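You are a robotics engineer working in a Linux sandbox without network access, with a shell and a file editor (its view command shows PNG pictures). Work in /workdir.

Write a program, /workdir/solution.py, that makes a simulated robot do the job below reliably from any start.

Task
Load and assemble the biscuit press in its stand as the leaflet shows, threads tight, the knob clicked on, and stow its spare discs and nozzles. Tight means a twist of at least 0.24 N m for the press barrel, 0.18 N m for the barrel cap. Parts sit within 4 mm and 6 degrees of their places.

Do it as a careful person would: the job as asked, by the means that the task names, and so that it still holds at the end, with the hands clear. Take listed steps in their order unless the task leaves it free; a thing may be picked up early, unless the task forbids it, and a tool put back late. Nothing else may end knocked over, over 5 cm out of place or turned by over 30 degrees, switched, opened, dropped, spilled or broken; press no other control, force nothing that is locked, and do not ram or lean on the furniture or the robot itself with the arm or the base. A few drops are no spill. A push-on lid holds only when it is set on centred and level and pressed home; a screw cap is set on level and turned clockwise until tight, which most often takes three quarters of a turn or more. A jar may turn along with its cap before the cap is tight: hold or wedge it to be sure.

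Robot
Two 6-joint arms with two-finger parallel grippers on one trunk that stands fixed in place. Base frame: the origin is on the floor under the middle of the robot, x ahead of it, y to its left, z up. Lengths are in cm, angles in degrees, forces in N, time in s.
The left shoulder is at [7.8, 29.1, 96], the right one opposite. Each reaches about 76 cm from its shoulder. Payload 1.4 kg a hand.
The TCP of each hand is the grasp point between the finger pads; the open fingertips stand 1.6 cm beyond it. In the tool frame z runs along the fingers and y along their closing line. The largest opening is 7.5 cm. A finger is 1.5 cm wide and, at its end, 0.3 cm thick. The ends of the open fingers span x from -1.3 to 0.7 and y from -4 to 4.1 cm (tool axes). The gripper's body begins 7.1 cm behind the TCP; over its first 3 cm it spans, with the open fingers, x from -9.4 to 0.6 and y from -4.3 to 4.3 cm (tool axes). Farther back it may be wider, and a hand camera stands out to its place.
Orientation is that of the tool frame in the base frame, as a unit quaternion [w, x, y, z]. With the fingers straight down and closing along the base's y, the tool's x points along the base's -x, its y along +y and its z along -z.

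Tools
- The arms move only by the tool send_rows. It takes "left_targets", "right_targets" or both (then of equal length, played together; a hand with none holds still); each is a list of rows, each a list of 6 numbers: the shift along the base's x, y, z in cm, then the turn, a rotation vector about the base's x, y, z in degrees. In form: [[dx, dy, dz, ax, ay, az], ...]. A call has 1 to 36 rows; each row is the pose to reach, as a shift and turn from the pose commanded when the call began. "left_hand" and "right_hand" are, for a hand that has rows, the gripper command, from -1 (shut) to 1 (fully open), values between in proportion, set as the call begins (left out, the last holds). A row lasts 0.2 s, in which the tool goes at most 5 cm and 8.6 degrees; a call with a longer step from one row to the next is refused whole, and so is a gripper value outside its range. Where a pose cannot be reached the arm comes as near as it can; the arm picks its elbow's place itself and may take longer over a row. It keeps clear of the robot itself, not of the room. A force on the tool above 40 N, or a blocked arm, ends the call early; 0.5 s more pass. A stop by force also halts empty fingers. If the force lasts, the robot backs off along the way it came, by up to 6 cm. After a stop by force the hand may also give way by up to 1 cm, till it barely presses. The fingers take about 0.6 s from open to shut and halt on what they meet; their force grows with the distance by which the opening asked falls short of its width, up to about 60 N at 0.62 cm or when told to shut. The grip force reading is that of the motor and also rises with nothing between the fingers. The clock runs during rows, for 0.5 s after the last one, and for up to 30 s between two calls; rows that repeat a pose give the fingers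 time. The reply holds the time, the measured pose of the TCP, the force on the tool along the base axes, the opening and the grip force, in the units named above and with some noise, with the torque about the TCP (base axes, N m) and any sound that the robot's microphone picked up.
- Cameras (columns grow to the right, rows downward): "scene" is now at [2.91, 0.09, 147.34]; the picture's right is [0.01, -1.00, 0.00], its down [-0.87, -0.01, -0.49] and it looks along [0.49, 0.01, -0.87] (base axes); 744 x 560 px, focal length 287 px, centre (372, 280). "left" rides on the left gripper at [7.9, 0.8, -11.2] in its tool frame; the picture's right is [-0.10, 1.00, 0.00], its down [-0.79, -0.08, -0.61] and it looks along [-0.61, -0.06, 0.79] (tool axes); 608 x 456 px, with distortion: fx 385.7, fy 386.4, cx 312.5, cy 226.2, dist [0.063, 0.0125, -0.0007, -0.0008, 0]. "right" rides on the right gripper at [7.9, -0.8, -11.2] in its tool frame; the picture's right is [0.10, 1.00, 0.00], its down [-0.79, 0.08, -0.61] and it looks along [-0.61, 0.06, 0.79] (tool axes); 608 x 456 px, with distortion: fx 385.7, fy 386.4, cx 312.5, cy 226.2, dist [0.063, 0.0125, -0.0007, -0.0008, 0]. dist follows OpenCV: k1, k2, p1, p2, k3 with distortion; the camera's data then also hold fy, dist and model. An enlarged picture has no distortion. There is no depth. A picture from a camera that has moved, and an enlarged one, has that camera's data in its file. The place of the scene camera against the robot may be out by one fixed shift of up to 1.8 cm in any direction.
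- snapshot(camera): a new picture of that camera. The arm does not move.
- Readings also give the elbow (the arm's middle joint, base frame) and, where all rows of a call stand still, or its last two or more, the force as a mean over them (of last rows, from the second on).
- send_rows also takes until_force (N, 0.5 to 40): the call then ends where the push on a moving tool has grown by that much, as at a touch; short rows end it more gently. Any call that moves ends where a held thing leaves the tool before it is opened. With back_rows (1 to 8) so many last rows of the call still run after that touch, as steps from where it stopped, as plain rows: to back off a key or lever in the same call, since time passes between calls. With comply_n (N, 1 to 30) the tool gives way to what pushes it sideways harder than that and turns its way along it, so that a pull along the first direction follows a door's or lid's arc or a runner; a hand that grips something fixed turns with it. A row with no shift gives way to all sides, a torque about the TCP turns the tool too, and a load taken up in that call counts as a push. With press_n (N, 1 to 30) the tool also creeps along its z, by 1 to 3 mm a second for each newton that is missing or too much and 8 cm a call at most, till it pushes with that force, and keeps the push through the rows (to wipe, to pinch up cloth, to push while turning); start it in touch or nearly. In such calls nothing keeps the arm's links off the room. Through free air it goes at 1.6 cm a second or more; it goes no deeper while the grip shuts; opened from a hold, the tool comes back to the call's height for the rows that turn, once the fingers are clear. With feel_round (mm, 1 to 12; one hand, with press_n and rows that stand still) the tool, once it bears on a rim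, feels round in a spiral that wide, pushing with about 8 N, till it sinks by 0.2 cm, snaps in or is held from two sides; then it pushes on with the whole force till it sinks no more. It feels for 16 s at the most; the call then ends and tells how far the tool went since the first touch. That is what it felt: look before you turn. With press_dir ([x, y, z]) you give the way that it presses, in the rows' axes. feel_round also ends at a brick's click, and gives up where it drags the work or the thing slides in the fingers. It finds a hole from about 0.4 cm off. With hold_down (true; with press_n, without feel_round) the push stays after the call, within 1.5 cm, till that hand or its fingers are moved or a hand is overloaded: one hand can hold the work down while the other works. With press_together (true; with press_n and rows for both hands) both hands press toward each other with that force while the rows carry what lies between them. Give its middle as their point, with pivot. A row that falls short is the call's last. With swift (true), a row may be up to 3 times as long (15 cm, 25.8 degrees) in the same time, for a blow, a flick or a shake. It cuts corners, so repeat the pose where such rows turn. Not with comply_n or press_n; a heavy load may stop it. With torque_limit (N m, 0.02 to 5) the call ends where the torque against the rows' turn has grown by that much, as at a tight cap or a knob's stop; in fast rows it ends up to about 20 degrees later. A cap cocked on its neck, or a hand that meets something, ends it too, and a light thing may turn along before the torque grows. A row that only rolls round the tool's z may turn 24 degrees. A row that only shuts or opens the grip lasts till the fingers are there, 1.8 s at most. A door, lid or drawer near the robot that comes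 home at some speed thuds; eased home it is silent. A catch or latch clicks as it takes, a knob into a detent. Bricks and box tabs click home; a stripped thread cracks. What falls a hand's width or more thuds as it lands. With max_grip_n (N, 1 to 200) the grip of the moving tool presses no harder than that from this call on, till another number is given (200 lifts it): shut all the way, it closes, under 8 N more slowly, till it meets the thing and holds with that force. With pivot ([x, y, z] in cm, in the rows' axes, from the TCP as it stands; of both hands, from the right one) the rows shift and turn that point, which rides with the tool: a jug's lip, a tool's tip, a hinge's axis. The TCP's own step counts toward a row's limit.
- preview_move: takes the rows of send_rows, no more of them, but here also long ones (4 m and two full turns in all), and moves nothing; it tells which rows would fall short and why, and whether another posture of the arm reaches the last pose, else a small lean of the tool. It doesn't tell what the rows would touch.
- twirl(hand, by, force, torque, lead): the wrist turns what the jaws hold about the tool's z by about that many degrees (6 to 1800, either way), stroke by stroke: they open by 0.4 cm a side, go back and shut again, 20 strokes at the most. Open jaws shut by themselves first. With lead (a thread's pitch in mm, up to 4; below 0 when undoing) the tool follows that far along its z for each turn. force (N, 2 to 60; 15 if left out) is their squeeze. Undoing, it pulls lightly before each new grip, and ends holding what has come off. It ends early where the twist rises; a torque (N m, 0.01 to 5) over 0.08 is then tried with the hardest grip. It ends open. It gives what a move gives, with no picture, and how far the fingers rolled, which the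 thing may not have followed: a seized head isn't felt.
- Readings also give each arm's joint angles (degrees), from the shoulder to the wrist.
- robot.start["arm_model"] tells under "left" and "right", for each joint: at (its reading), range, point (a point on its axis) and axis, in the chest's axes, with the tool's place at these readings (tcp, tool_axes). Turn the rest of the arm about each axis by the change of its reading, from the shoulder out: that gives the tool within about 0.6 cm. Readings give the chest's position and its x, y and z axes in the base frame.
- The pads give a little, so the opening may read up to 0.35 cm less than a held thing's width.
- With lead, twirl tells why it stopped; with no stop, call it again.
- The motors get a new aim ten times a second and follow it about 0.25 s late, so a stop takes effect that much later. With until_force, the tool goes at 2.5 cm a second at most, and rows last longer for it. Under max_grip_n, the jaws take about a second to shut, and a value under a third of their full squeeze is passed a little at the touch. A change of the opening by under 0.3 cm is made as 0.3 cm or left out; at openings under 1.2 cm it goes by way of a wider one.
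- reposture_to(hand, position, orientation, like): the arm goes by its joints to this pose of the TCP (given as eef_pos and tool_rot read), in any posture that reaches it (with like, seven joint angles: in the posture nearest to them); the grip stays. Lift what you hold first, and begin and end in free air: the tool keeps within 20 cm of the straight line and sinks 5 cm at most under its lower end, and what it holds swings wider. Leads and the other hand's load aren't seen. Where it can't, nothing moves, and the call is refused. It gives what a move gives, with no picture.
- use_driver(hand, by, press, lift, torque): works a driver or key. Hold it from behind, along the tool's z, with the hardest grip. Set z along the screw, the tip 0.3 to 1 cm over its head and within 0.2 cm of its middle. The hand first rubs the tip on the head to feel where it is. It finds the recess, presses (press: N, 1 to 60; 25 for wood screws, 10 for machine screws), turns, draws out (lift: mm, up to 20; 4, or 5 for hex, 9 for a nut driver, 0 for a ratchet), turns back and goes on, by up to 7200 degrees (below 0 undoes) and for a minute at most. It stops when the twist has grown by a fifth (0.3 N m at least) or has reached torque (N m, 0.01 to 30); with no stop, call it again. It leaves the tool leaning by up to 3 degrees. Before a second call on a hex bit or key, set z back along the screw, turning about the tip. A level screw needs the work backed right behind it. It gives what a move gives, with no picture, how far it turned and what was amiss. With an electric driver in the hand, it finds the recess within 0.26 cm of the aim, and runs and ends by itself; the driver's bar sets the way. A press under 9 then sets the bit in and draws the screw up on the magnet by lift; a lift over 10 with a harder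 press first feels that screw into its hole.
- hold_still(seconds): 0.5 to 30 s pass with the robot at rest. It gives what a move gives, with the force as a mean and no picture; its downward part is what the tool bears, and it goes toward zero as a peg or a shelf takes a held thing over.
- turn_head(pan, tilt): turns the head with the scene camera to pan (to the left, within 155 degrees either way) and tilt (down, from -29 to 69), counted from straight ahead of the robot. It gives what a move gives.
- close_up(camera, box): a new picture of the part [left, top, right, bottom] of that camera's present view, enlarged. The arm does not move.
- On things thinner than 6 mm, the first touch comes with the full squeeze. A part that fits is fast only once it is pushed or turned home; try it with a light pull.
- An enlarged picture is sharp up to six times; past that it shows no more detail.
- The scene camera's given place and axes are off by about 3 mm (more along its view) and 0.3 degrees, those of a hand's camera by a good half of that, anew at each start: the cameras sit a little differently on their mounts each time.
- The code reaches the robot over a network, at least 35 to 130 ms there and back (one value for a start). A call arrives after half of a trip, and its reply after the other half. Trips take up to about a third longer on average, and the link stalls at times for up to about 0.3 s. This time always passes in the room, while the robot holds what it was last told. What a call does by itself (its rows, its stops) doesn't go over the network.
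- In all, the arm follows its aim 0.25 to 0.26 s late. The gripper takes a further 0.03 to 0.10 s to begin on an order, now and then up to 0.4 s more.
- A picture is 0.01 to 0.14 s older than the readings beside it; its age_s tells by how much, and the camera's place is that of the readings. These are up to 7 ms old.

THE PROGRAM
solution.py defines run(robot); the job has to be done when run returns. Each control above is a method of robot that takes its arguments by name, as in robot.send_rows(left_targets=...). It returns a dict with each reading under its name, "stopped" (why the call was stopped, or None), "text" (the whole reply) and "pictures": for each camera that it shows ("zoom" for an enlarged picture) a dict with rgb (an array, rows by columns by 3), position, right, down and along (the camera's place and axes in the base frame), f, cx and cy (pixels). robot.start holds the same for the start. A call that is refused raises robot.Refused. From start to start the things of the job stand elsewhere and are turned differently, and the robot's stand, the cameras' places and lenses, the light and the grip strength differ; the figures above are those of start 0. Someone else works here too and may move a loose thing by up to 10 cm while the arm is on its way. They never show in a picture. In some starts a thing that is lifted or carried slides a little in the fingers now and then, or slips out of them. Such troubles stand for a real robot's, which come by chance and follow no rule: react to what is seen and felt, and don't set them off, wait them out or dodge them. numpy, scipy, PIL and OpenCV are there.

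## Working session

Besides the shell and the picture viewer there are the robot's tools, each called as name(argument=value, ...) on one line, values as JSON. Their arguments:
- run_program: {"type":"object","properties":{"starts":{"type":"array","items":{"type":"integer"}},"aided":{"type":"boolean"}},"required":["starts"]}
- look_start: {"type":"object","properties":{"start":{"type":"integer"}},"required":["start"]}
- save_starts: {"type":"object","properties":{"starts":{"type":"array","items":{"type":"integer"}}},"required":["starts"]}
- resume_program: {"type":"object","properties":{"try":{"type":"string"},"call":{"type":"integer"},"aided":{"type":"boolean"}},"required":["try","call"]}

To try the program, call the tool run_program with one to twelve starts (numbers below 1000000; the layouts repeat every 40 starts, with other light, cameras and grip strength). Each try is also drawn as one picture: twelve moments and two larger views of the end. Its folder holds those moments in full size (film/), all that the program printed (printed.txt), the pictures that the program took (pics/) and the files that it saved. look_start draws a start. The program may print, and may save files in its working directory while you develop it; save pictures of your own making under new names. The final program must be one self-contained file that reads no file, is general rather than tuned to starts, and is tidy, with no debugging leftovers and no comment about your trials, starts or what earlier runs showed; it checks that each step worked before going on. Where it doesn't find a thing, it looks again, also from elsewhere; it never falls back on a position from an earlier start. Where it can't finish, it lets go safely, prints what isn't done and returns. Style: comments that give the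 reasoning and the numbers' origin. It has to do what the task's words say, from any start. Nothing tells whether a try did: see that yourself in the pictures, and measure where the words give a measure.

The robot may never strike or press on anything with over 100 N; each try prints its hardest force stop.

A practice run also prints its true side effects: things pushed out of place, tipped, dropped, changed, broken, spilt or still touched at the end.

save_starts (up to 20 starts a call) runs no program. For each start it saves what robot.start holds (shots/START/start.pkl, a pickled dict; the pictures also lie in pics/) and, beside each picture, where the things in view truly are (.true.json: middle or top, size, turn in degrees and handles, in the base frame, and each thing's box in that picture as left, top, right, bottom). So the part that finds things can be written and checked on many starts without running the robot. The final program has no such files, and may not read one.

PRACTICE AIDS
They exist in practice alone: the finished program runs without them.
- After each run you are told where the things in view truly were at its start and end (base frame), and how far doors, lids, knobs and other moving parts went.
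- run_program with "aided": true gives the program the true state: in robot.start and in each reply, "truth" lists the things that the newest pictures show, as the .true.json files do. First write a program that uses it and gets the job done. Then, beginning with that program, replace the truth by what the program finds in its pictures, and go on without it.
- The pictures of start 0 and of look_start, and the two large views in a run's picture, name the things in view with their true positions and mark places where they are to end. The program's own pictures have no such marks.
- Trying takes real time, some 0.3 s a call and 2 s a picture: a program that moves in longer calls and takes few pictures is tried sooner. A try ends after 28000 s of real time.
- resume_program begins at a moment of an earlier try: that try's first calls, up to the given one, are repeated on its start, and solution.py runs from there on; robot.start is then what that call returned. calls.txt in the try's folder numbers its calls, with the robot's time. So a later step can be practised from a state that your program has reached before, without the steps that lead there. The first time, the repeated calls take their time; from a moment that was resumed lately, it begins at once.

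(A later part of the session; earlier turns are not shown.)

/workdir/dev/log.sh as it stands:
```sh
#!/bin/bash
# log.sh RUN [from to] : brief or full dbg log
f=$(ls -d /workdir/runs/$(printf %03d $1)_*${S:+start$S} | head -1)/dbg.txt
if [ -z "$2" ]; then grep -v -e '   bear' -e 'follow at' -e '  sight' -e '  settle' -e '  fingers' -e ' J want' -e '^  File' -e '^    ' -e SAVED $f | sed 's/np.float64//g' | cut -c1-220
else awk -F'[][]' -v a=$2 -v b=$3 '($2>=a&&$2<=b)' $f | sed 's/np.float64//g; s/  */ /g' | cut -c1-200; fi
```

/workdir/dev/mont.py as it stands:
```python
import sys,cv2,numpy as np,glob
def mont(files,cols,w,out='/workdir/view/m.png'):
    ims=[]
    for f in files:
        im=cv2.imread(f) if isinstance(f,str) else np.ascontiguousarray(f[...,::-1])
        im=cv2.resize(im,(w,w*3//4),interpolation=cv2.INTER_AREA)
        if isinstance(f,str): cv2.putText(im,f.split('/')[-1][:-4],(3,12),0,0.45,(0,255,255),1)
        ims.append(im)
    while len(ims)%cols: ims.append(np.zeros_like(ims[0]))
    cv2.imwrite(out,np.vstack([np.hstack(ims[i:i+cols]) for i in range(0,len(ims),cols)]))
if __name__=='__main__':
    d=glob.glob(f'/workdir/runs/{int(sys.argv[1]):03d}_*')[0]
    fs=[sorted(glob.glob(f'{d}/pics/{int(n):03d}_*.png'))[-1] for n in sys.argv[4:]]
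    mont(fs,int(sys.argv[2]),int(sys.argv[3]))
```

```bash
cd /workdir && S=4 dev/log.sh 46 402 468 | cut -c1-190; grep -A3 "^\[443\] TEXT" runs/046_start4/dbg.txt | cut -c1-900; sed -n 436,446p runs/046_start4/calls.txt | cut -c1-300
```

```text
[402] follow at [49.6 11.64 90.06] miss [-0.06 -0.04 -0.1 0.4 0.31 -0.18] F [-0.3 1.1 -0.3]
[402] lower -0.002158956762912112 0.0s
[403] fingers 4.4 -> 4.44 0.1
[405] sight stand True sc 0.83 col 0.89 seen 43 cam [-0. -0.01 0.03 -0.06 0.03 -0.04] body [ 0. 0.02 -0. -0. -0. 0.09]
[405] sight knob True sc 0.47 col 0.91 seen 24 cam [-0. -0.02 0.01 0.01 0. 0. ] body [ 0.02 0.2 -0.17 7.03 -1.54 0.02]
[405] seated? knob (array([-0.04, -0.06, -0.18]), (7.2)) 
[407] sight stand True sc 0.87 col 0.95 seen 120 cam [-0.07 0.06 -0.17 0.1 -0.14 0.02] body [ 0.02 -0.04 0. 0. 0. -0.01]
[407] sight knob True sc 0.37 col 0.95 seen 25 cam [ 0.01 -0.04 0.01 0.01 0.01 -0.01] body [-0.03 0.27 -0.06 7. -7.11 0.67]
[407] seated? knob (array([-0.29, 0.01, -0.09]), (10.0)) 
[409] sight stand True sc 0.80 col 0.91 seen 116 cam [ 0.01 -0.01 -0.25 0.13 0.29 0.08] body [ 0.03 -0.01 0. -0. -0. -0.15]
[409] sight knob True sc 0.43 col 0.80 seen 21 cam [ 0.02 -0.02 0. 0.02 0.02 -0.01] body [-0.08 0.08 -0.05 -0.56 -2.09 -0.04]
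[409] seated? knob (array([-0.16, 0.1 , -0.05]), (2.2)) 
[410] fingers 3 -> 3.04 0.2
[412] fingers 3 -> 3.04 0.0
[413] sight stand True sc 0.80 col 0.89 seen 75 cam [ 0.15 0.24 0.19 -0.48 -0.78 0.48] body [-0.15 -0.05 -0. 0. 0. -0.09]
[413] sight cap True sc 0.61 col 0.88 seen 23 cam [-0.08 0. -0.03 -0.02 -0.08 0.02] body [ 0.01 0. 0.03 -0.07 0.01 -0. ]
[415] settle 2 calls, miss [-0.03 0.07 -0.06] [0.08 0.56 0.14]
[416] fingers 3 -> 3.04 0.0
[417] sight stand True sc 0.78 col 0.88 seen 46 cam [-0.04 0.03 0.03 -0.12 -0.14 0.04] body [-0.01 -0.01 -0. 0. 0. -0.05]
[417] sight cap True sc 0.48 col 0.84 seen 18 cam [ 0. -0.03 -0.02 -0. -0.02 -0. ] body [-0.01 0.02 0.02 -0.07 0.03 -0. ]
[421] settle 4 calls, miss [-0.09 0.03 0.08] [-0.14 -0.01 0.07]
[422] fingers 1.5 -> 1.54 0.1
[423] sight stand True sc 0.80 col 0.86 seen 54 cam [ 0.01 -0. -0.03 0.01 -0.04 -0. ] body [-0.02 -0. 0. 0. 0. 0.03]
[423] sight cap True sc 0.38 col 0.59 seen 11 cam [ 0.02 -0.04 0. 0.02 0.02 -0.01] body [-0.01 0.02 0. -0.05 -0.02 0. ]
[425] settle 2 calls, miss [ 0.05 -0.06 -0.01] [0.08 0.19 0.29]
[426] follow at [49.38 11.24 87.98] miss [ 0.12 0.04 -0.04 0.32 -0.18 -0.07] F [-0.9 -0.8 -0.7]
[427] follow at [49.39 11.2 87.98] miss [ 0.11 0.06 -0.4 0.52 -0.46 -0.12] F [-1. -0.3 1. ]
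[428] follow at [49.39 11.12 87.98] miss [ 0.11 0.12 -0.77 1.07 -0.49 -0.24] F [0. 0.4 2.5]
[428] lower 0.3119046973408075 0.0s
[429] fingers 0 -> 0.64 52.2
[430] fingers 0 -> 0.0 40.3
[432] sight stand True sc 0.86 col 0.95 seen 105 cam [ 0. 0.06 -0.2 -0. 0.12 0.28] body [ 0.02 -0.02 0. 0. 0. -0.4 ]
[436] settle 4 calls, miss [0.01 0.14 0.07] [0.69 0.23 0.41]
[437] follow at [50.3 11.19 94.22] miss [-0.12 -0.08 -0.42 -0.25 0.38 0.08] F [-0.6 0.5 0.9]
[438] follow at [50.29 11.27 94.09] miss [-0.1 -0.14 -0.58 -0.43 0.31 -0.02] F [ 0.9 0.4 -0.5]
[438] lower 1.2649134604295824 0.0s
[439] bear 8 z 94.13 lag 0.0 F [-1.6 -1.3 4.4] M [-0.04 0.01 0. ]
[440] bear 12 z 93.96 lag 0.0 F [-0.9 -0.3 8.9] M [-0.05 0. -0.01]
[441] bear 16 z 93.75 lag -0.4 F [-2.9 -3.5 12.7] M [0.03 0.05 0.03]
[442] bear 20 z 93.57 lag -0.5 F [-2.2 -2.5 17.4] M [0.04 0.05 0.06]
[443] TEXT send_rows stopped in row 3 (right hand): the arm was blocked; the commanded pose is now the measured one ["right joints allow a turn about the tool's z of: [50.0, -10.0]", 'stops 
[448] fingers 3 -> 2.96 0.0
[450] PRINT At the knob: the right arm was stopped: stopped in row 3 (right hand): the arm was blocked; the commanded pose is now the measured one.
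[455] fingers 1.5 -> 1.5 0.1
[460] look_round {'stand': [50, 6, 76], 'drying': [49, -18, 75], 'saucer': [32, 10, 74], 'blue d': [46, -21, 77], 'yellow': [51, -21, 77], 'first ': [39, -17, 76], 'second': [38, 1, 76]} 0.8
[461] sight stand False sc 0.00 col 0.60 seen 0 cam [0. 0. 0. 0. 0. 0.] body [0. 0. 0. 0. 0. 0.]
[463] sight stand True sc 0.79 col 0.94 seen 113 cam [-0.31 -0.09 -0.02 0.2 0.08 -0.37] body [ 0.11 0.05 0. -0. 0. 0.44]
[463] sight plunger False sc 0.00 col 0.61 seen 3 cam [0. 0. 0. 0. 0. 0.] body [0. 0. 0. 0. 0. 0.]
[463] seated? plunger None 
[465] sight stand True sc 0.75 col 0.93 seen 125 cam [-0.1 -0.01 0.03 -0.07 -0.17 -0.15] body [ 0.04 0.02 -0. -0. 0. 0.12]
[465] sight plunger False sc 0.00 col 0.65 seen 3 cam [0. 0. 0. 0. 0. 0.] body [0. 0. 0. 0. 0. 0.]
[465] seated? plunger None 
[466] sight stand True sc 0.74 col 0.93 seen 125 cam [-0.04 -0. -0.02 -0. -0.1 -0. ] body [ 0. 0. -0. -0. 0. -0.01]
[466] sight knob True sc 0.40 col 0.84 seen 16 cam [ 0.02 -0.01 0.01 0.01 0.02 -0. ] body [-0.11 0.1 -0.13 -4.31 -1.72 -0.1 ]
[466] seated? knob (array([-0.18, 0.26, -0.14]), (4.6)) 
[443] TEXT send_rows stopped in row 3 (right hand): the arm was blocked; the commanded pose is now the measured one ["right joints allow a turn about the tool's z of: [50.0, -10.0]", 'stops so far: 1', 'stopped in row 3 (right hand): the arm was blocked; the commanded pose is now the measured one']
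[448]   fingers 3 -> 2.96 0.0
[450] PRINT At the knob: the right arm was stopped: stopped in row 3 (right hand): the arm was blocked; the commanded pose is now the measured one.
[455]   fingers 1.5 -> 1.5 0.1
436 936.4 s send_rows
437 938.0 s send_rows
438 939.7 s send_rows
439 941.1 s send_rows
440 942.3 s send_rows
441 943.5 s send_rows
442 944.7 s send_rows
443 946.5 s send_rows
444 947.3 s reposture_to
445 949.3 s send_rows
446 951.3 s send_rows
```

View /workdir/runs/046_start4/film.png

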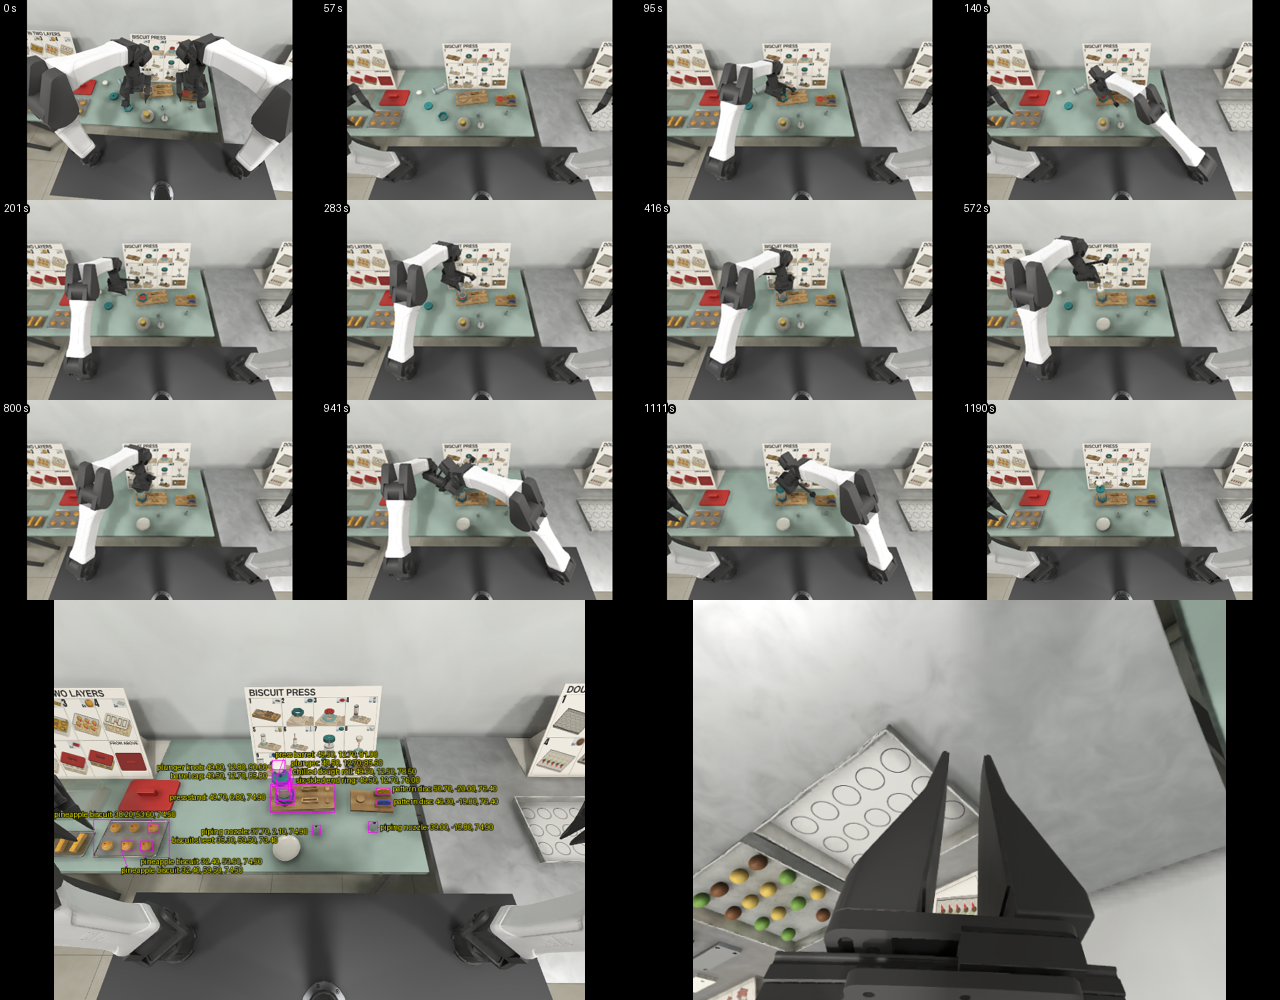

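```bash
cd /workdir && S=8 dev/log.sh 46 | grep -v -e stroke -e find_missing | head -24 | cut -c1-260; echo; S=12 dev/log.sh 46 | grep -v -e stroke -e find_missing | head -16 | cut -c1-260
```

```text
[17] {'stand': [45.1, -5.0, 75.5], 'drying block': [42.2, -27.9, 74.9], 'saucer': [34.1, 2.7, 74.1], 'ring': [26.2, 15.0, 74.4], 'cap': [39.5, 18.0, 74.3], 'barrel': [50.9, 26.4, 76.1], 'dough': [34.1, 2.7, 76.4], 'plung
[26] take ('right', (0.5), 'tilt', (8.0)) 0.3s
[39] lower 0.042053670459822 0.0s
[42] seated? ring (array([-0.08,  0.04, -0.04]), (0.9)) 
[42] DONE ring t=92 d ring[45.1, -9.5, 76.0]y-26t0
[51] take ('right', (0.0), 'tilt', (0.0)) 0.3s
[66] lower 0.044656410664714485 0.0s
[76] seated? red disc (array([-0.23,  0.05,  0.76]), (16.0)) [0.29 0.17 0.11 0.19 0.29 0.32 0.39 0.33 0.35 0.27 0.27 0.18 0.15]
[78] seated? red disc (array([-0.11,  0.1 ,  0.65]), (12.9)) [0.42 0.34 0.23 0.33 0.44 0.44 0.5  0.48 0.38 0.31 0.2  0.19 0.23]
[80] seated? red disc (array([0.03, 0.03, 0.61]), (14.0)) [0.53 0.49 0.44 0.41 0.27 0.34 0.34 0.37 0.38 0.4  0.48 0.53 0.55]
[80] PRINT At the red disc: the red disc is not seen in its place.
[87] look_round {'stand': [45, -5, 75], 'drying': [42, -28, 75], 'saucer': [34, 3, 74], 'cap': [39, 18, 74], 'barrel': [51, 26, 76], 'dough': [34, 3, 76], 'plunge': [28, 31, 78], 'knob': [42, 11, 75], 'red di': None, 'bl
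[90] seated? ring (array([-0.06, -0.02,  0.12]), (0.4)) 
[138] PRINT At the red disc: the red disc is nowhere to be seen.
[145] look_round {'stand': [45, -5, 75], 'drying': [42, -28, 75], 'saucer': [34, 3, 74], 'cap': [39, 18, 74], 'barrel': [51, 26, 76], 'dough': [34, 3, 76], 'plunge': [28, 31, 78], 'knob': [42, 11, 75], 'red di': None, 'b
[148] seated? ring (array([-0.03, -0.02,  0.08]), (0.7)) 
[196] PRINT At the red disc: the red disc is nowhere to be seen.
[203] look_round {'stand': [45, -5, 75], 'drying': [42, -28, 75], 'saucer': [34, 3, 74], 'cap': [39, 18, 74], 'barrel': [51, 26, 76], 'dough': [34, 3, 76], 'plunge': [28, 31, 78], 'knob': [42, 11, 75], 'red di': None, 'b
[206] seated? ring (array([-0.05, -0.02,  0.09]), (0.6)) 
[254] PRINT At the red disc: the red disc is nowhere to be seen.
[261] look_round {'stand': [45, -5, 75], 'drying': [42, -28, 75], 'saucer': [34, 3, 74], 'cap': [39, 18, 74], 'barrel': [51, 26, 76], 'dough': [34, 3, 76], 'plunge': [28, 31, 78], 'knob': [42, 11, 75], 'red di': None, 'b
[264] seated? ring (array([-0.05, -0.02,  0.09]), (0.8)) 
[312] PRINT At the red disc: the red disc is nowhere to be seen.
[319] look_round {'stand': [45, -5, 75], 'drying': [42, -28, 75], 'saucer': [34, 3, 74], 'cap': [39, 18, 74], 'barrel': [51, 26, 76], 'dough': [34, 3, 76], 'plunge': [28, 31, 78], 'knob': [42, 11, 75], 'red di': None, 'b

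[17] {'stand': [53.5, -8.3, 75.3], 'drying block': [49.9, -30.4, 74.8], 'saucer': [41.2, -0.3, 74.0], 'ring': [70.9, 19.6, 74.2], 'cap': [47.3, 16.7, 74.2], 'barrel': [55.8, 28.5, 75.4], 'dough': [41.2, -0.3, 76.2], 'plu
[42] lower 0.3769007833810889 0.0s
[59] take ('right', (1.8), 'tilt', (23.0)) 1.5s
[68] lower 0.02984830446126807 0.0s
[71] seated? ring (array([ 0.02, -0.06,  0.05]), (0.5)) 
[71] DONE ring t=147 d ring[52.5, -2.1, 76.0]y-21t0
[84] take ('right', (1.0), 'tilt', (15.0)) 0.3s
[94] lower -0.03363760090184087 0.0s
[104] seated? red disc (array([-0.26, -0.13,  0.46]), (16.7)) [0.57 0.17 0.12 0.18 0.21 0.39 0.67 0.67 0.7  0.7  0.62 0.68 0.66]
[106] seated? red disc (array([-0.14, -0.06,  0.56]), (20.9)) [0.59 0.4  0.26 0.25 0.28 0.3  0.75 0.79 0.7  0.77 0.39 0.31 0.32]
[108] seated? red disc (array([-0.25, -0.11,  0.54]), (17.4)) [0.56 0.64 0.62 0.63 0.66 0.62 0.66 0.68 0.68 0.67 0.59 0.52 0.61]
[108] PRINT At the red disc: the red disc is not seen in its place.
[115] look_round {'stand': [53, -8, 75], 'drying': [50, -30, 75], 'saucer': [41, 0, 74], 'cap': [47, 17, 74], 'barrel': [56, 28, 75], 'dough': [41, 0, 76], 'plunge': [56, 13, 78], 'knob': [38, 23, 75], 'red di': [52, -3,
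[118] seated? ring (array([-0.02,  0.05,  0.08]), (0.5)) 
[133] seated? red disc (array([-0.07, -0.04, -0.02]), (0.4)) [0.62 0.13 0.21 0.32 0.35 0.39 0.41 0.37 0.24 0.19 0.09 0.12 0.15]
[133] DONE red disc t=252 n disc[52.3, -2.0, 75.8]y-133t0 n disc[50.9, -33.7, 76.4]y-107t93 n disc[46.7, -32.4, 76.4]y-107t93
```

```bash
cd /workdir && S=8 dev/log.sh 46 51 81 | cut -c1-170; cat dev/ov.py; ls runs/046_start8/ov | sed -n 1,200p | tr '\n' ' ' | grep -o '00[67][0-9][^ ]*' | tr '\n' ' '
```

```text
[51] take ('right', (0.0), 'tilt', (0.0)) 0.3s
[53] sight stand True sc 0.78 col 0.95 seen 158 cam [-0.14 0.1 -0.01 0.26 -0.81 0.03] body [ 0. -0.04 -0. -0. 0. -0.06]
[53] sight ring True sc 0.56 col 0.85 seen 33 cam [ 0.08 -0.03 -0.01 0.02 0.03 0.08] body [-0.02 0.01 0.01 -0.05 -0.19 -0.04]
[53] sight_load red disc True sc 0.61 col 0.95 seen 18 cam [ 0. 0. -0. -0. 0. 0.] body [-0.07 -0.04 0.12 -0.71 1.47 0.02]
[54] settle 1 calls, miss [ 0.04 -0.06 -0.04] [ 0.05 -0.03 -0.28]
[55] sight stand True sc 0.74 col 0.92 seen 153 cam [-0.01 -0.05 0.05 0.07 -0.07 -0.06] body [-0.01 0.06 -0. -0. 0. 0.13]
[55] sight ring True sc 0.55 col 0.86 seen 26 cam [ 0.04 -0.02 0.01 -0.01 0.02 -0.01] body [-0.02 0.01 -0.01 0.07 -0.16 0.06]
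[55] sight_load red disc True sc 0.56 col 0.96 seen 18 cam [ 0. 0. -0. -0. 0. -0.] body [-0.08 -0.03 0.13 -0.08 1.43 -0.03]
[62] settle 7 calls, miss [-0.01 -0.01 0.1 ] [-0.86 -0.04 0.14]
[63] follow at [ 45.34 -10.71 77.93] miss [ 0.05 -0.01 -0.06 -0.12 -0.02 -0.01] F [-2.1 -0.8 -0.7]
[64] follow at [ 45.36 -10.73 77.72] miss [ 0.03 0.01 -0.1 -0.02 0.01 -0. ] F [-1.8 -1.1 -0.1]
[65] follow at [ 45.49 -10.8 77.74] miss [-0.09 0.08 -0.27 -0.32 0.23 0.07] F [-1.6 -1.2 -1.1]
[66] follow at [ 45.57 -10.77 77.61] miss [-0.16 0.05 -0.44 -0.11 0.46 0.09] F [-2.2 -1.6 0.9]
[66] lower 0.044656410664714485 0.0s
[73] settle 7 calls, miss [ 0.08 -0.07 -0.19] [-0.55 -0.22 0.05]
[74] fingers 5.2 -> 5.24 0.1
[76] sight stand True sc 0.79 col 0.93 seen 169 cam [-0.06 -0.02 -0.06 -0.05 -0.1 -0.02] body [0.06 0.05 0. 0. 0. 0.14]
[76] seated? red disc (array([-0.23, 0.05, 0.76]), (16.0)) [0.29 0.17 0.11 0.19 0.29 0.32 0.39 0.33 0.35 0.27 0.27 0.18 0.15]
[78] sight stand True sc 0.79 col 0.94 seen 204 cam [-0.03 0. 0.01 0.06 -0.12 0.04] body [ 0. -0.01 -0. -0. 0. -0.09]
[78] seated? red disc (array([-0.11, 0.1 , 0.65]), (12.9)) [0.42 0.34 0.23 0.33 0.44 0.44 0.5 0.48 0.38 0.31 0.2 0.19 0.23]
[80] sight stand True sc 0.77 col 0.90 seen 143 cam [ 0.19 -0.09 -0.13 0.15 0.63 -0.07] body [-0.03 0.02 0. -0. -0. 0.04]
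[80] seated? red disc (array([0.03, 0.03, 0.61]), (14.0)) [0.53 0.49 0.44 0.41 0.27 0.34 0.34 0.37 0.38 0.4 0.48 0.53 0.55]
[80] PRINT At the red disc: the red disc is not seen in its place.
import sys,glob
sys.path.insert(0,'/workdir/dev')
from mont import mont
d=glob.glob(f'/workdir/runs/{int(sys.argv[1]):03d}_*')[0]
fs=sorted(glob.glob(d+'/ov/*.jpg'))
if len(sys.argv)>4: fs=[f for f in fs if any(int(a.split('-')[0])<=int(f.split('/')[-1][:4])<=int(a.split('-')[-1]) for a in sys.argv[4:])]
mont(fs,int(sys.argv[2]),int(sys.argv[3]))
0076.png 0076_0.pkl 0076_r.jpg 0078.png 0078_0.pkl 0078_r.jpg 
```

```bash
cd /workdir && cat > dev/v.py <<'E'
# v.py RUN START COLS WIDTH [png|jpg] ranges... -> view/m.png
import sys,glob
sys.path.insert(0,'/workdir/dev')
from mont import mont
d=glob.glob(f'/workdir/runs/{int(sys.argv[1]):03d}_start{sys.argv[2]}')[0]
fs=sorted(glob.glob(d+'/ov/*.'+sys.argv[5]))
fs=[f for f in fs if any(int(a.split('-')[0])<=int(f.split('/')[-1][:4])<=int(a.split('-')[-1]) for a in sys.argv[6:])]
mont(fs,int(sys.argv[3]),int(sys.argv[4]))
E
python3 - <<'E'
import cv2,numpy as np
rows=[]
for s,cs in((8,(76,78,80)),(12,(104,106,108))):
    r=[]
    for c in cs:
        im=cv2.imread(f'/workdir/runs/046_start{s}/ov/{c:04d}.png')
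        f=im.astype(int); m=(f[...,2]>1.8*f[...,1])&(f[...,2]>60)
        n,l,st,ce=cv2.connectedComponentsWithStats(m.astype(np.uint8)); k=1+st[1:,4].argmax(); x,y=ce[k].astype(int)
        im=cv2.copyMakeBorder(im,100,100,100,100,0)[y+100-70:y+170,x+100-70:x+170]
        r.append(cv2.resize(im,None,fx=3,fy=3,interpolation=cv2.INTER_CUBIC))
    rows.append(np.hstack(r))
cv2.imwrite('/workdir/view/m.png',np.vstack(rows))
E
cat src/c_vision.py
```

```text
# ---------------------------------------------------------------------------
# Vision. A part's model is projected into a picture and moved until its edges
# lie on edges of the picture that have the right colours on both sides.
# ---------------------------------------------------------------------------

# Hue as (log R/G, log B/G) less that of the table top, which takes out the light's and the
# camera's cast; then the spread toward grey, where glare and shade move it, and across that.
GREY = (0.11, 0.03)
HUES = {
    "table": ((0.0, 0.0), 0.05, 0.05),
    "wood": ((0.32, -0.32), 0.145, 0.06),
    "grey": ((0.09, 0.04), 0.07, 0.06),
    "white": ((0.12, 0.01), 0.06, 0.06),
    "glass": ((0.08, 0.04), 0.07, 0.05),
    "steel": ((0.02, 0.0), 0.13, 0.10),
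    "teal": ((-0.78, 0.06), 0.33, 0.09),
    "red": ((1.05, -0.1), 0.38, 0.18),
    "dough": ((0.23, -0.5), 0.15, 0.065),
    "veiled": ((0.195, -0.33), 0.14, 0.035),        # dough, bare or behind the barrel's wall
    "yellow": ((0.27, -1.15), 0.35, 0.12),
    "blue": ((-0.26, 0.48), 0.24, 0.11),
}


def camera_pose(shot):
    axes = np.array([shot["right"], shot["down"], shot["along"]]).T
    return pose(shot["position"], Rotation.from_matrix(axes).as_matrix())


class Picture:
    def __init__(self, shot, table_hue=None, shrink=1):
        self.shot, self.pose = shot, camera_pose(shot)
        self.focal = np.array([shot["f"], shot.get("fy", shot["f"])]) / shrink
        self.centre = np.array([shot["cx"], shot["cy"]]) / shrink - 0.5     # pixel indices count from its middle
        self.dist = np.array(shot.get("dist", np.zeros(5)), float)
        rgb = cv2.resize(np.asarray(shot["rgb"], np.float32), None, fx=1 / shrink, fy=1 / shrink, interpolation=cv2.INTER_AREA)
        self.rgb = cv2.GaussianBlur(rgb, (0, 0), 0.8)
        self.size = np.array(self.rgb.shape[1::-1])
        logs = np.log(self.rgb + 6)
        hue = logs[..., [0, 2]] - logs[..., [1]]
        self.table_hue, table_light = self.balance(hue, logs[..., 1], table_hue)
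        self.hue, self.light = hue - self.table_hue, logs[..., 1] - table_light
        self.maps, self.shrunk = {}, {1: self}

    @staticmethod
    def balance(hue, light, guess):
        """Hue and brightness of the table top: the pale green nearest to the guess, or the greenest one."""
        bright = light[::4, ::4] > np.percentile(light[::4, ::4], 90) - 0.8
        hue, light = hue[::4, ::4][bright], light[::4, ::4][bright]
        if guess is None:
            counts, edges, _ = np.histogram2d(*hue.T, bins=64, range=[(-0.32, 0.32)] * 2)
            counts = cv2.GaussianBlur(counts, (0, 0), 1.5)
            modes = np.argwhere((counts == cv2.dilate(counts, np.ones((5, 5)))) & (counts > 0.06 * counts.max()))
            guess = edges[modes[np.argmin(modes @ (2, 1))]] + 0.005
        for _ in range(4):
            weight = np.exp(-0.5 * ((hue - guess) ** 2).sum(1) / 0.025 ** 2) + 1e-9
            guess = weight @ hue / weight.sum()
        return guess.astype(np.float32), float(weight @ light / weight.sum())

    def coarse(self, body):
        """This picture shrunk until the body is some 50 pixels across, for searching."""
        radius = np.ptp(body.corners, axis=0).max() / 2 * self.focal[0] / norm(body.pose[:3, 3] - self.pose[:3, 3])
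        shrink = 4 if radius > 110 else 2 if radius > 45 else 1
        if shrink not in self.shrunk:
            self.shrunk[shrink] = Picture(self.shot, self.table_hue, shrink)
        self.shrunk[shrink].pose = self.pose
        return self.shrunk[shrink]

    def likeness(self, material):
        """How well each pixel's colour suits a material, from 0 to 1."""
        if material not in self.maps:
            if material == "black":
                like = np.clip((-0.3 - self.light) / 0.3, 0, 1) * (norm(self.hue - (0.17, 0.07), axis=2) < 0.3)
            elif material == "mirror":      # polished steel takes on any colour that is near it
                like = 0.6 + 0.4 * self.likeness("steel")
            elif material == "thread":      # white ridges on clear plastic: lighter than all that is near them
                lighter = cv2.GaussianBlur(self.light, (0, 0), 1) - cv2.GaussianBlur(self.light, (0, 0), 9)
                like = np.clip(lighter / 0.1, 0, 1) * (norm(self.hue - HUES["white"][0], axis=2) < 0.15)
            else:
                mean, along, across = HUES[material]
                a = unit(np.subtract(mean, GREY))
                off = (self.hue - np.float32(mean)) @ np.float32([a / along, [a[1] / across, -a[0] / across]]).T
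                like = np.exp(-(off ** 2).sum(2) ** 2 / 16)
                if norm(mean) < 0.2:        # as neutral as the black fingers, but far brighter
                    like *= np.clip((self.light + (1.3 if material == "steel" else 0.9)) / 0.3, 0, 1)
                else:                       # deep shade has no hue to go by
                    like = np.maximum(like, 0.5 * np.clip((-1.1 - self.light) / 0.4, 0, 1))
                if material == "white":
                    like *= np.clip(0.7 + self.light * 1.2, 0.7, 1)
            self.maps[material] = like.astype(np.float32)
        return self.maps[material]

    def project(self, points):
        """Pixels of points given in the camera's frame."""
        x, y = (points[..., :2] / np.maximum(points[..., 2:], 0.5)).T
        k1, k2, p1, p2, k3 = self.dist
        r2 = np.minimum(x * x + y * y, 2)
        scale = 1 + r2 * (k1 + r2 * (k2 + r2 * k3))
        return np.array([x * scale + 2 * p1 * x * y + p2 * (r2 + 2 * x * x),
                         y * scale + 2 * p2 * x * y + p1 * (r2 + 2 * y * y)]).T * self.focal + self.centre

    def pixel(self, points):
        return self.project(apply(inv(self.pose), points))

    def rays(self, pixels):
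        """Unit rays through pixels, in the camera's frame."""
        flat = (np.array(pixels, float).reshape(-1, 1, 2) - self.centre) / self.focal
        flat = cv2.undistortPoints(flat, np.eye(3), self.dist)[:, 0]
        return unit(np.c_[flat, np.ones(len(flat))])

    def at_height(self, pixels, z):
        rays = self.rays(pixels) @ self.pose[:3, :3].T
        return self.pose[:3, 3] + rays * (z - self.pose[2, 3]) / np.minimum(rays[:, 2:], -0.05)


def sample(image, pixels):
    pixels = np.ascontiguousarray(pixels, np.float32)
    return cv2.remap(image, pixels, None, cv2.INTER_LINEAR, borderMode=cv2.BORDER_REPLICATE)


def spread(shift, turn):
    """A pose's covariance from standard deviations of its shift (cm) and turn (degrees)."""
    return np.diag(np.r_[np.ones(3) * shift, np.ones(3) * turn] ** 2)


EXACT = spread(1e-3, 1e-3)


class Body:
    """A shape at a pose. A held one rides with the camera, so the camera's error does not move it."""

    def __init__(self, solids, T, held=False):
        self.solids, self.pose, self.held = solids, T, held
        self.corners = np.vstack([solid.corners for solid in solids])


def cast(placed, rays):
    """For rays from the camera and (solids, pose in the camera's frame) pairs:
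    the distance, the pair's index, the material and the normal of the nearest hit."""
    depth, owner = np.full(len(rays), np.inf), np.full(len(rays), -1)
    material, normal = np.full(len(rays), "", "U8"), np.zeros((len(rays), 3))
    for index, (solids, T) in enumerate(placed):
        eye, local = inv(T)[:3, 3], rays @ T[:3, :3]
        for solid in solids:
            to_middle = solid.middle - eye
            near = np.flatnonzero(to_middle @ to_middle - (local @ to_middle) ** 2 < solid.radius ** 2)
            if len(near):
                distance, facing = solid.hit(eye, local[near])
                wins = distance < depth[near]
                near = near[wins]
                depth[near], owner[near], material[near] = distance[wins], index, solid.material
                normal[near] = facing[wins] @ T[:3, :3].T
    return depth, owner, material, normal


class Outline:
    """The visible edge points of the first placed body, with the material on either side of each."""

    def __init__(self, picture, placed, most=600):
        solids, T = placed[0]
        spacing = max(4 * norm(T[:3, 3]) / picture.focal[0], 0.12)
        points, tangents, smooth = edge_samples(solids, inv(T)[:3, 3], spacing)
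        points, tangents = apply(T, points), tangents @ T[:3, :3].T
        pixels = picture.project(points)
        keep = (points[:, 2] > 3) & (pixels > 5).all(1) & (pixels < picture.size - 6).all(1)
        self.framed = keep.mean()
        points, tangents, smooth, pixels = points[keep], tangents[keep], smooth[keep], pixels[keep]
        across = unit(np.cross(points, tangents))
        normals = unit(picture.project(points + 0.01 * across) - pixels)
        along = unit(picture.project(points + 0.01 * tangents) - pixels)
        normals = unit(normals - along * (normals * along).sum(1, keepdims=True))

        # One ray to each point tells whether it is in sight; one to either side what borders on it.
        reach, offset = norm(points, axis=1), 1.6 / picture.focal[0]
        rays = unit(np.vstack([unit(points) + side * offset * across for side in (-1, 1, 0)]))
        depth, owner, material, facing = (a.reshape(3, len(points), *a.shape[1:]) for a in cast(placed, rays))
        in_sight = depth[2] > reach - 0.08
        covered = (depth[:2] < reach - np.where(owner[:2] == 0, np.where(smooth, 2.0, 0.8), 0.15)).any(0)
        own = (owner[:2] == 0) & (depth[:2] < reach + 0.8)
        crease = ((facing[0] * facing[1]).sum(1) < 0.7) | ~own.all(0) | (material[0] != material[1])
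        keep = np.flatnonzero(in_sight & ~covered & own.any(0) & crease)
        self.length = len(keep) * spacing
        keep = keep[np.linspace(0, len(keep) - 1, min(most, len(keep))).astype(int)]
        self.points, self.pixels, self.normals, self.material = points[keep], pixels[keep], normals[keep], material[:2, keep]
        # A mere change of shading is a weaker clue than a change of colour.
        self.weight = np.where(self.material[0] == self.material[1], 0.4, 1.0)

    def colour_match(self, picture, pixels):
        """How well the colours beside the given places (points x trials x 2) suit each edge point."""
        match = np.ones(pixels.shape[:2], np.float32)
        for first, second in set(zip(*self.material)):
            rows = (self.material[0] == first) & (self.material[1] == second)
            for side, this, other in ((-1, first, second), (1, second, first)):
                beside = pixels[rows] + 2.2 * side * self.normals[rows, None]
                if this and (this, other) != ("glass", "thread"):
                    match[rows] *= 0.15 + 0.85 * sample(picture.likeness(this), beside)
                elif other not in ("mirror", "glass"):
                    match[rows] *= 1 - 0.7 * sample(picture.likeness(other), beside)
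        return match

    def contrast(self, picture, pixels):
        """Strength of the picture's edge across the outline at the given places; 1 is a faint edge."""
        n = self.normals[:, None]
        t = n[..., ::-1] * (1, -1)
        step = sum(sample(picture.rgb, pixels + 0.7 * n + k * t) - sample(picture.rgb, pixels - 0.7 * n + k * t)
                   for k in (-1.5, 0, 1.5))
        return norm(step, axis=2) / (0.1 * sample(picture.rgb, pixels).mean(2) + 5)

    def candidates(self, picture, window):
        """Up to three edges of the picture along each point's normal: their offsets and merits."""
        offsets = np.arange(-window, window + 0.1, 0.5)
        pixels = self.pixels[:, None] + offsets[:, None] * self.normals[:, None]
        strength = self.contrast(picture, pixels)
        before, here, after = strength[:, :-2], strength[:, 1:-1], strength[:, 2:]
        merit = ((here > before) & (here >= after)) * here ** 2 / (1 + here ** 2) * self.colour_match(picture, pixels[:, 1:-1])
        exact = offsets[1:-1] + 0.25 * (before - after) / np.minimum(before - 2 * here + after, -1e-6)
        best = np.argsort(-merit, axis=1)[:, :3]
        return np.take_along_axis(exact, best, 1), np.take_along_axis(merit, best, 1)

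    def best_shift(self, picture, radius):
        """The shift of the whole outline (pixels) at which it suits the picture best, and how well."""
        shift = np.zeros(2)
        for span, pitch in ((radius, max(2.5, radius / 20)), (2, 1.0)):
            grid = np.arange(-span, span + 0.1, pitch)
            shifts = shift + np.stack(np.meshgrid(grid, grid), -1).reshape(-1, 2)
            pixels = self.pixels[:, None] + shifts
            strength = self.contrast(picture, pixels) ** 2
            merit = self.weight @ (strength / (1 + strength) * self.colour_match(picture, pixels))
            shift = shifts[np.argmax(merit)]
        return shift, merit.max() / self.weight.sum()


class Fit:
    """The most likely poses of a body and of the camera, given a picture and how sure both were before.
    score: the share of the body's visible outline that the picture bears out; evenness: how the outline's worse half
    compares with that; seen: the outline's length in cm; framed: the share of the body that lies within the picture."""

    def __init__(self, picture, body, covariance, others, camera_covariance=EXACT):
        self.picture, self.body, self.others, self.start = picture, body, others, (picture.pose, body.pose)
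        self.prior = self.information = np.linalg.inv(block_diag(camera_covariance, covariance))
        self.state, self.score, self.evenness, self.seen, self.framed = np.zeros(12), 0.0, 0.0, 0.0, 0.0

    @property
    def camera(self):
        return nudged(self.start[0], self.state[:6])

    @property
    def camera_covariance(self):
        return np.linalg.inv(self.information)[:6, :6]

    @property
    def pose(self):
        return nudged(self.start[1], self.state[6:])

    def placed(self):
        views = inv(self.camera), inv(self.start[0])
        return [(b.solids, views[b.held] @ T) for b, T in [(self.body, self.pose)] + [(b, b.pose) for b in self.others]]

    def jacobian(self, picture, P, directions):
        """Pixels that each point moves along its direction for a unit change of the state."""
        R = self.camera[:3, :3]
        pull = picture.focal[0] / P[:, 2:] * np.c_[directions, -(directions * P[:, :2]).sum(1) / P[:, 2]]
        arms = P, P - apply(inv(self.camera), self.pose[:3, 3])
        camera, body = (np.c_[pull @ R.T, np.radians(np.cross(arm, pull) @ R.T)] for arm in arms)
        return np.c_[-camera, body]

    def slide(self, reach):
        """Slides the whole outline up to reach (cm) across the picture to where it suits best."""
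        picture = self.picture.coarse(self.body)
        outline = Outline(picture, self.placed(), 110)
        if len(outline.points) >= 8:
            shift, self.score = outline.best_shift(picture, reach * picture.focal[0] / outline.points[:, 2].mean())
            J = np.array([self.jacobian(picture, outline.points, np.tile(d, (len(outline.points), 1))).mean(0) for d in np.eye(2)])
            self.state += np.linalg.solve(self.prior + J.T @ J, J.T @ shift - self.prior @ self.state)
        return self

    def refine(self):
        coarse = self.picture.coarse(self.body)
        for picture, window, widths in ((coarse, 8, (4, 3, 2, 1.5)), (coarse, 4, (2, 1.5, 1)),
                                        (self.picture, 6, (3, 2, 1.5, 1)), (self.picture, 3, (1, 0.7, 0.7, 0.6))):
            outline = Outline(picture, self.placed())
            self.score, self.seen, self.framed = 0.0, outline.length, outline.framed
            if len(outline.points) < 8:
                break
            J, change = self.jacobian(picture, outline.points, outline.normals), np.zeros(12)
            offsets, merits = outline.candidates(picture, window)
            for width in widths:
                vote = merits * np.exp(-0.5 * ((offsets - (J @ change)[:, None]) / width) ** 2)
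                share = vote / (vote.sum(1, keepdims=True) + 0.15)
                trust = share.sum(1) * outline.weight / max(width, 1.0) ** 2
                target = (share * offsets).sum(1) / (share.sum(1) + 1e-9)
                self.information = self.prior + J.T @ (J * trust[:, None])
                change = np.linalg.solve(self.information, J.T @ (trust * target) - self.prior @ self.state)
            self.state += change
            support = (merits * (np.abs(offsets - (J @ change)[:, None]) < 1.3)).max(1)
            self.score = support @ outline.weight / outline.weight.sum()
            centred = outline.pixels - outline.pixels.mean(0)
            halves = np.array_split(np.argsort(centred @ np.linalg.svd(centred, full_matrices=False)[2][0]), 2)
            self.evenness = min(np.average(support[half], weights=outline.weight[half]) for half in halves) / (self.score + 1e-6)
        self.score *= np.sqrt(self.colour_share(0))
        return self

    def colour_share(self, index):
        """How well the colours suit the body within its outline (index 0), or bare table around it (index -1)."""
        placed = self.placed()
        pixels = self.picture.project(apply(placed[0][1], self.body.corners))
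        margin = 0.2 * np.ptp(pixels, axis=0) * (index < 0)
        low, high = np.clip([pixels.min(0) - margin, pixels.max(0) + margin], 0, self.picture.size - 1)
        grid = np.stack(np.meshgrid(*np.linspace(low, high, 22).T), -1).reshape(-1, 2)
        _, owner, material, _ = cast(placed, self.picture.rays(grid))
        like = [sample(self.picture.likeness(m or "table"), grid[None, (owner == index) & (material == m)])[0]
                for m in set(material[owner == index]) - {"glass", "thread"}]
        return np.concatenate(like + [np.full(12, 0.6)]).mean()     # a few pixels alone tell little
```

View /workdir/view/m.png

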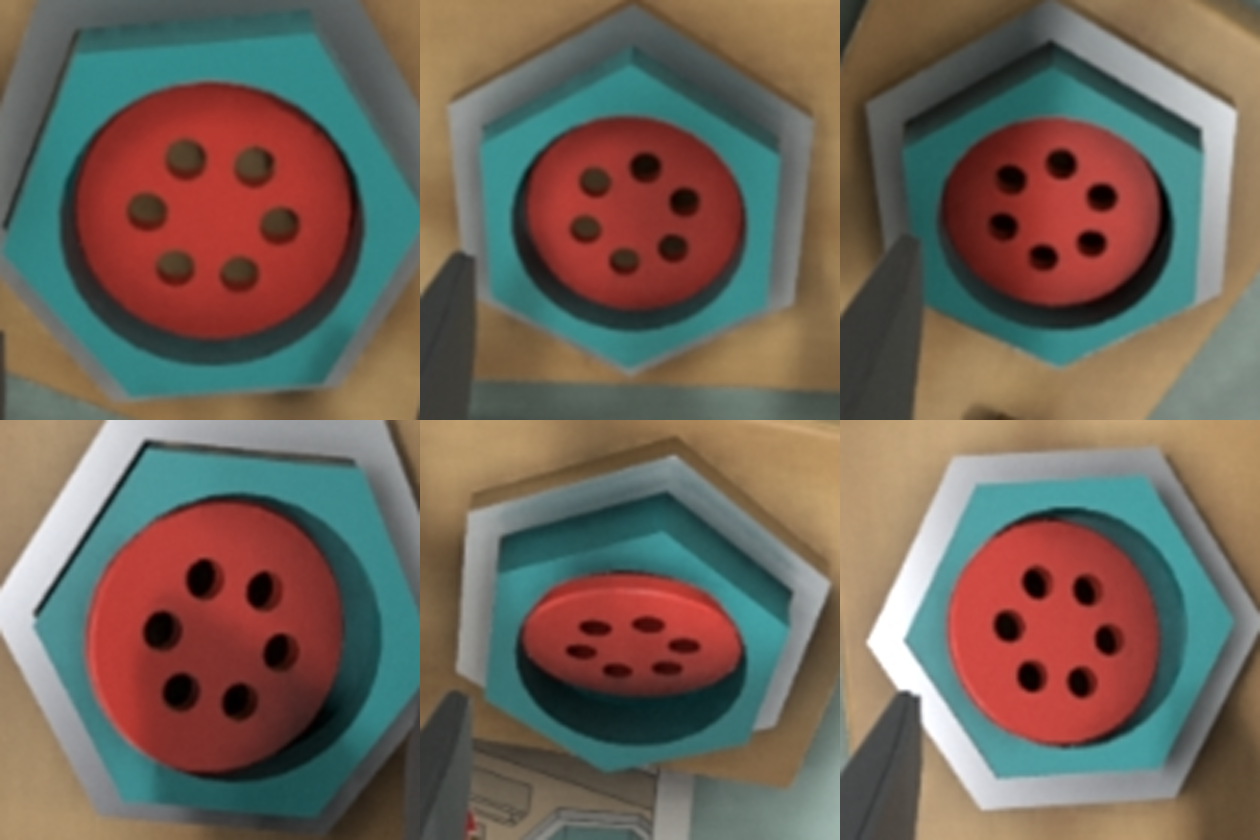

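```bash
cd /workdir && S=38 dev/log.sh 46 | grep -v -e find_missing | cut -c1-200 | sed -n 2,22p; echo; S=3 dev/log.sh 46 | grep -v -e find_missing | cut -c1-200 | sed -n 2,20p;  echo; S=19 dev/log.sh 46 | grep -v -e find_missing -e stroke| cut -c1-200 | sed -n 2,30p
```

```text
[32] take ('right', (1.8), 'tilt', (23.0)) 0.4s
[42] lower 0.010775017750233928 0.0s
[45] seated? ring (array([0.01, 0.08, 0.04]), (0.6)) 
[45] DONE ring t=102 d ring[53.3, -1.0, 76.0]y41t0
[62] take ('right', (1.2), 'tilt', (23.0)) 0.5s
[74] lower -0.16138980108138412 0.0s
[79] seated? red disc (array([0.02, 0.06, 0.04]), (1.7)) [0.44 0.11 0.11 0.12 0.16 0.13 0.32 0.34 0.36 0.37 0.35 0.21 0.15]
[79] DONE red disc t=160 n disc[53.3, -1.0, 75.8]y-171t0 n disc[47.4, -34.8, 76.4]y-98t93 n disc[43.0, -34.1, 76.4]y-98t93
[104] lower 0.7993098400391716 0.0s
[118] take ('right', (1.7), 'tilt', (23.0)) 4.0s
[129] lower -0.1780524510456587 0.0s
[133] seated? barrel None 
[135] seated? barrel None 
[137] seated? barrel (array([-0.38,  0.26,  0.22]), (2.7)) 
[137] PRINT At the barrel: the barrel is not seen in its place.
[144] look_round {'stand': [54, -6, 75], 'drying': [46, -30, 75], 'saucer': [39, 2, 74], 'cap': [38, 27, 74], 'barrel': None, 'dough': [39, 2, 76], 'plunge': [45, 30, 78], 'knob': [59, 27, 75], 'blue 
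[147] seated? ring (array([ 0.02,  0.01, -0.05]), (0.5)) 
[195] PRINT At the barrel: the barrel is nowhere to be seen.
[202] look_round {'stand': [54, -6, 75], 'drying': [46, -30, 75], 'saucer': [39, 2, 74], 'cap': [38, 27, 74], 'barrel': None, 'dough': [39, 2, 76], 'plunge': [45, 30, 78], 'knob': [59, 27, 75], 'blue 
[205] seated? ring (array([-0.02, -0.01,  0.01]), (0.6)) 
[253] PRINT At the barrel: the barrel is nowhere to be seen.

[28] take ('left', (0.6), 'tilt', (8.0)) 0.3s
[45] lower 0.0009493000871856339 0.1s
[48] seated? ring (array([ 0.01,  0.05, -0.09]), (1.9)) 
[48] DONE ring t=110 d ring[34.9, -7.2, 76.0]y-157t0
[60] take ('right', (0.0), 'tilt', (0.0)) 0.4s
[72] lower -0.03416922157909141 0.0s
[82] seated? red disc (array([-0.01,  0.19,  0.69]), (12.3)) [0.47 0.32 0.37 0.44 0.51 0.52 0.4  0.39 0.25 0.19 0.15 0.19 0.21]
[84] seated? red disc (array([0.05, 0.09, 0.03]), (1.8)) [0.42 0.18 0.17 0.25 0.35 0.25 0.3  0.4  0.36 0.31 0.17 0.2  0.19]
[84] DONE red disc t=172 n disc[35.0, -7.1, 75.8]y-126t0 n disc[39.1, -29.0, 76.4]y-86t93 n disc[34.7, -29.3, 76.4]y-86t93
[110] lower 1.869569761299644 0.0s
[124] take ('left', (0.0), 'tilt', (0.0)) 4.6s
[134] lower 0.4134847590212871 0.0s
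[144] PRINT At the barrel: the ring is not seen in its place.
[157] lower 1.698288641634548 0.0s
[165] look_round {'stand': [35, -1, 75], 'drying': [36, -25, 75], 'saucer': [22, 0, 74], 'cap': [43, 23, 74], 'barrel': None, 'dough': [22, 0, 76], 'plunge': [20, 15, 78], 'knob': [22, -22, 75], 'blue
[168] seated? ring None 
[170] seated? ring None 
[171] seated? barrel None 
[173] seated? barrel None 

[39] take ('left', (0.9), 'tilt', (15.0)) 0.4s
[53] lower 0.07818080157427687 0.1s
[56] seated? ring (array([ 0.05, -0.01,  0.09]), (1.3)) 
[56] DONE ring t=141 d ring[30.5, 5.0, 76.0]y27t0
[74] take ('right', (0.0), 'tilt', (0.0)) 0.5s
[83] lower 0.03883053032861028 0.0s
[87] seated? red disc (array([-0.02, -0.17,  0.01]), (1.5)) [0.56 0.22 0.2  0.25 0.29 0.32 0.45 0.52 0.49 0.44 0.33 0.26 0.21]
[87] DONE red disc t=194 n disc[30.4, 4.9, 75.8]y-133t0 n disc[39.0, -23.6, 76.4]y-91t93 n disc[34.6, -23.5, 76.4]y-91t93
[106] lower -0.1528098563931195 0.0s
[117] take ('right', (0.0), 'tilt', (0.0)) 7.2s
[128] lower 0.5264660947775042 0.0s
[139] lower 0.5399735802469223 0.0s
[150] lower 0.48648860672565775 0.0s
[151] PRINT At the barrel: the barrel does not go in.
[163] lower 0.3870814475354507 0.0s
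[170] look_round {'stand': [31, 0, 75], 'drying': [38, -19, 75], 'saucer': [18, 0, 74], 'cap': [29, 28, 74], 'barrel': [48, -28, 79], 'dough': [18, 0, 76], 'plunge': [36, 15, 78], 'knob': [19, 26, 75]
[173] seated? ring (array([ 0.01, -0.01,  0.02]), (0.9)) 
[184] take ('right', (0.0), 'tilt', (0.0)) 0.6s
[195] lower 0.4259249519630117 0.0s
[207] lower 0.3346615682700076 0.0s
[210] seated? barrel (array([-0.23,  0.05,  0.1 ]), (1.0)) 
[210] turning_range ('left', (0.00011459665254114654), 180.0) 0.1s
[266] TEXT send_rows stopped in row 6 (left hand): the torque grew by the amount asked; the commanded pose is now the measured one ["left joints allow a turn about the tool's z of: [200.0, -30.0]", 's
[272] seated? barrel (array([-0.26, -0.11,  0.2 ]), (1.4)) 
[272] DONE barrel t=568 barrel[30.4, 5.1, 81.0]y-38t0 el cap[27.9, 27.2, 73.7]y-177t0
[287] PRINT At the dough: the left hand does not get where it should.
[298] look_round {'stand': [31, 0, 75], 'drying': [38, -19, 75], 'saucer': [18, -1, 74], 'cap': [29, 28, 74], 'dough': [18, -1, 76], 'plunge': [36, 15, 78], 'knob': [19, 26, 75], 'blue d': [35, -23, 7
[301] seated? barrel (array([-0.24,  0.19,  0.3 ]), (1.4)) 
[303] seated? barrel (array([-0.14, -0.1 ,  0.15]), (0.7)) 
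```

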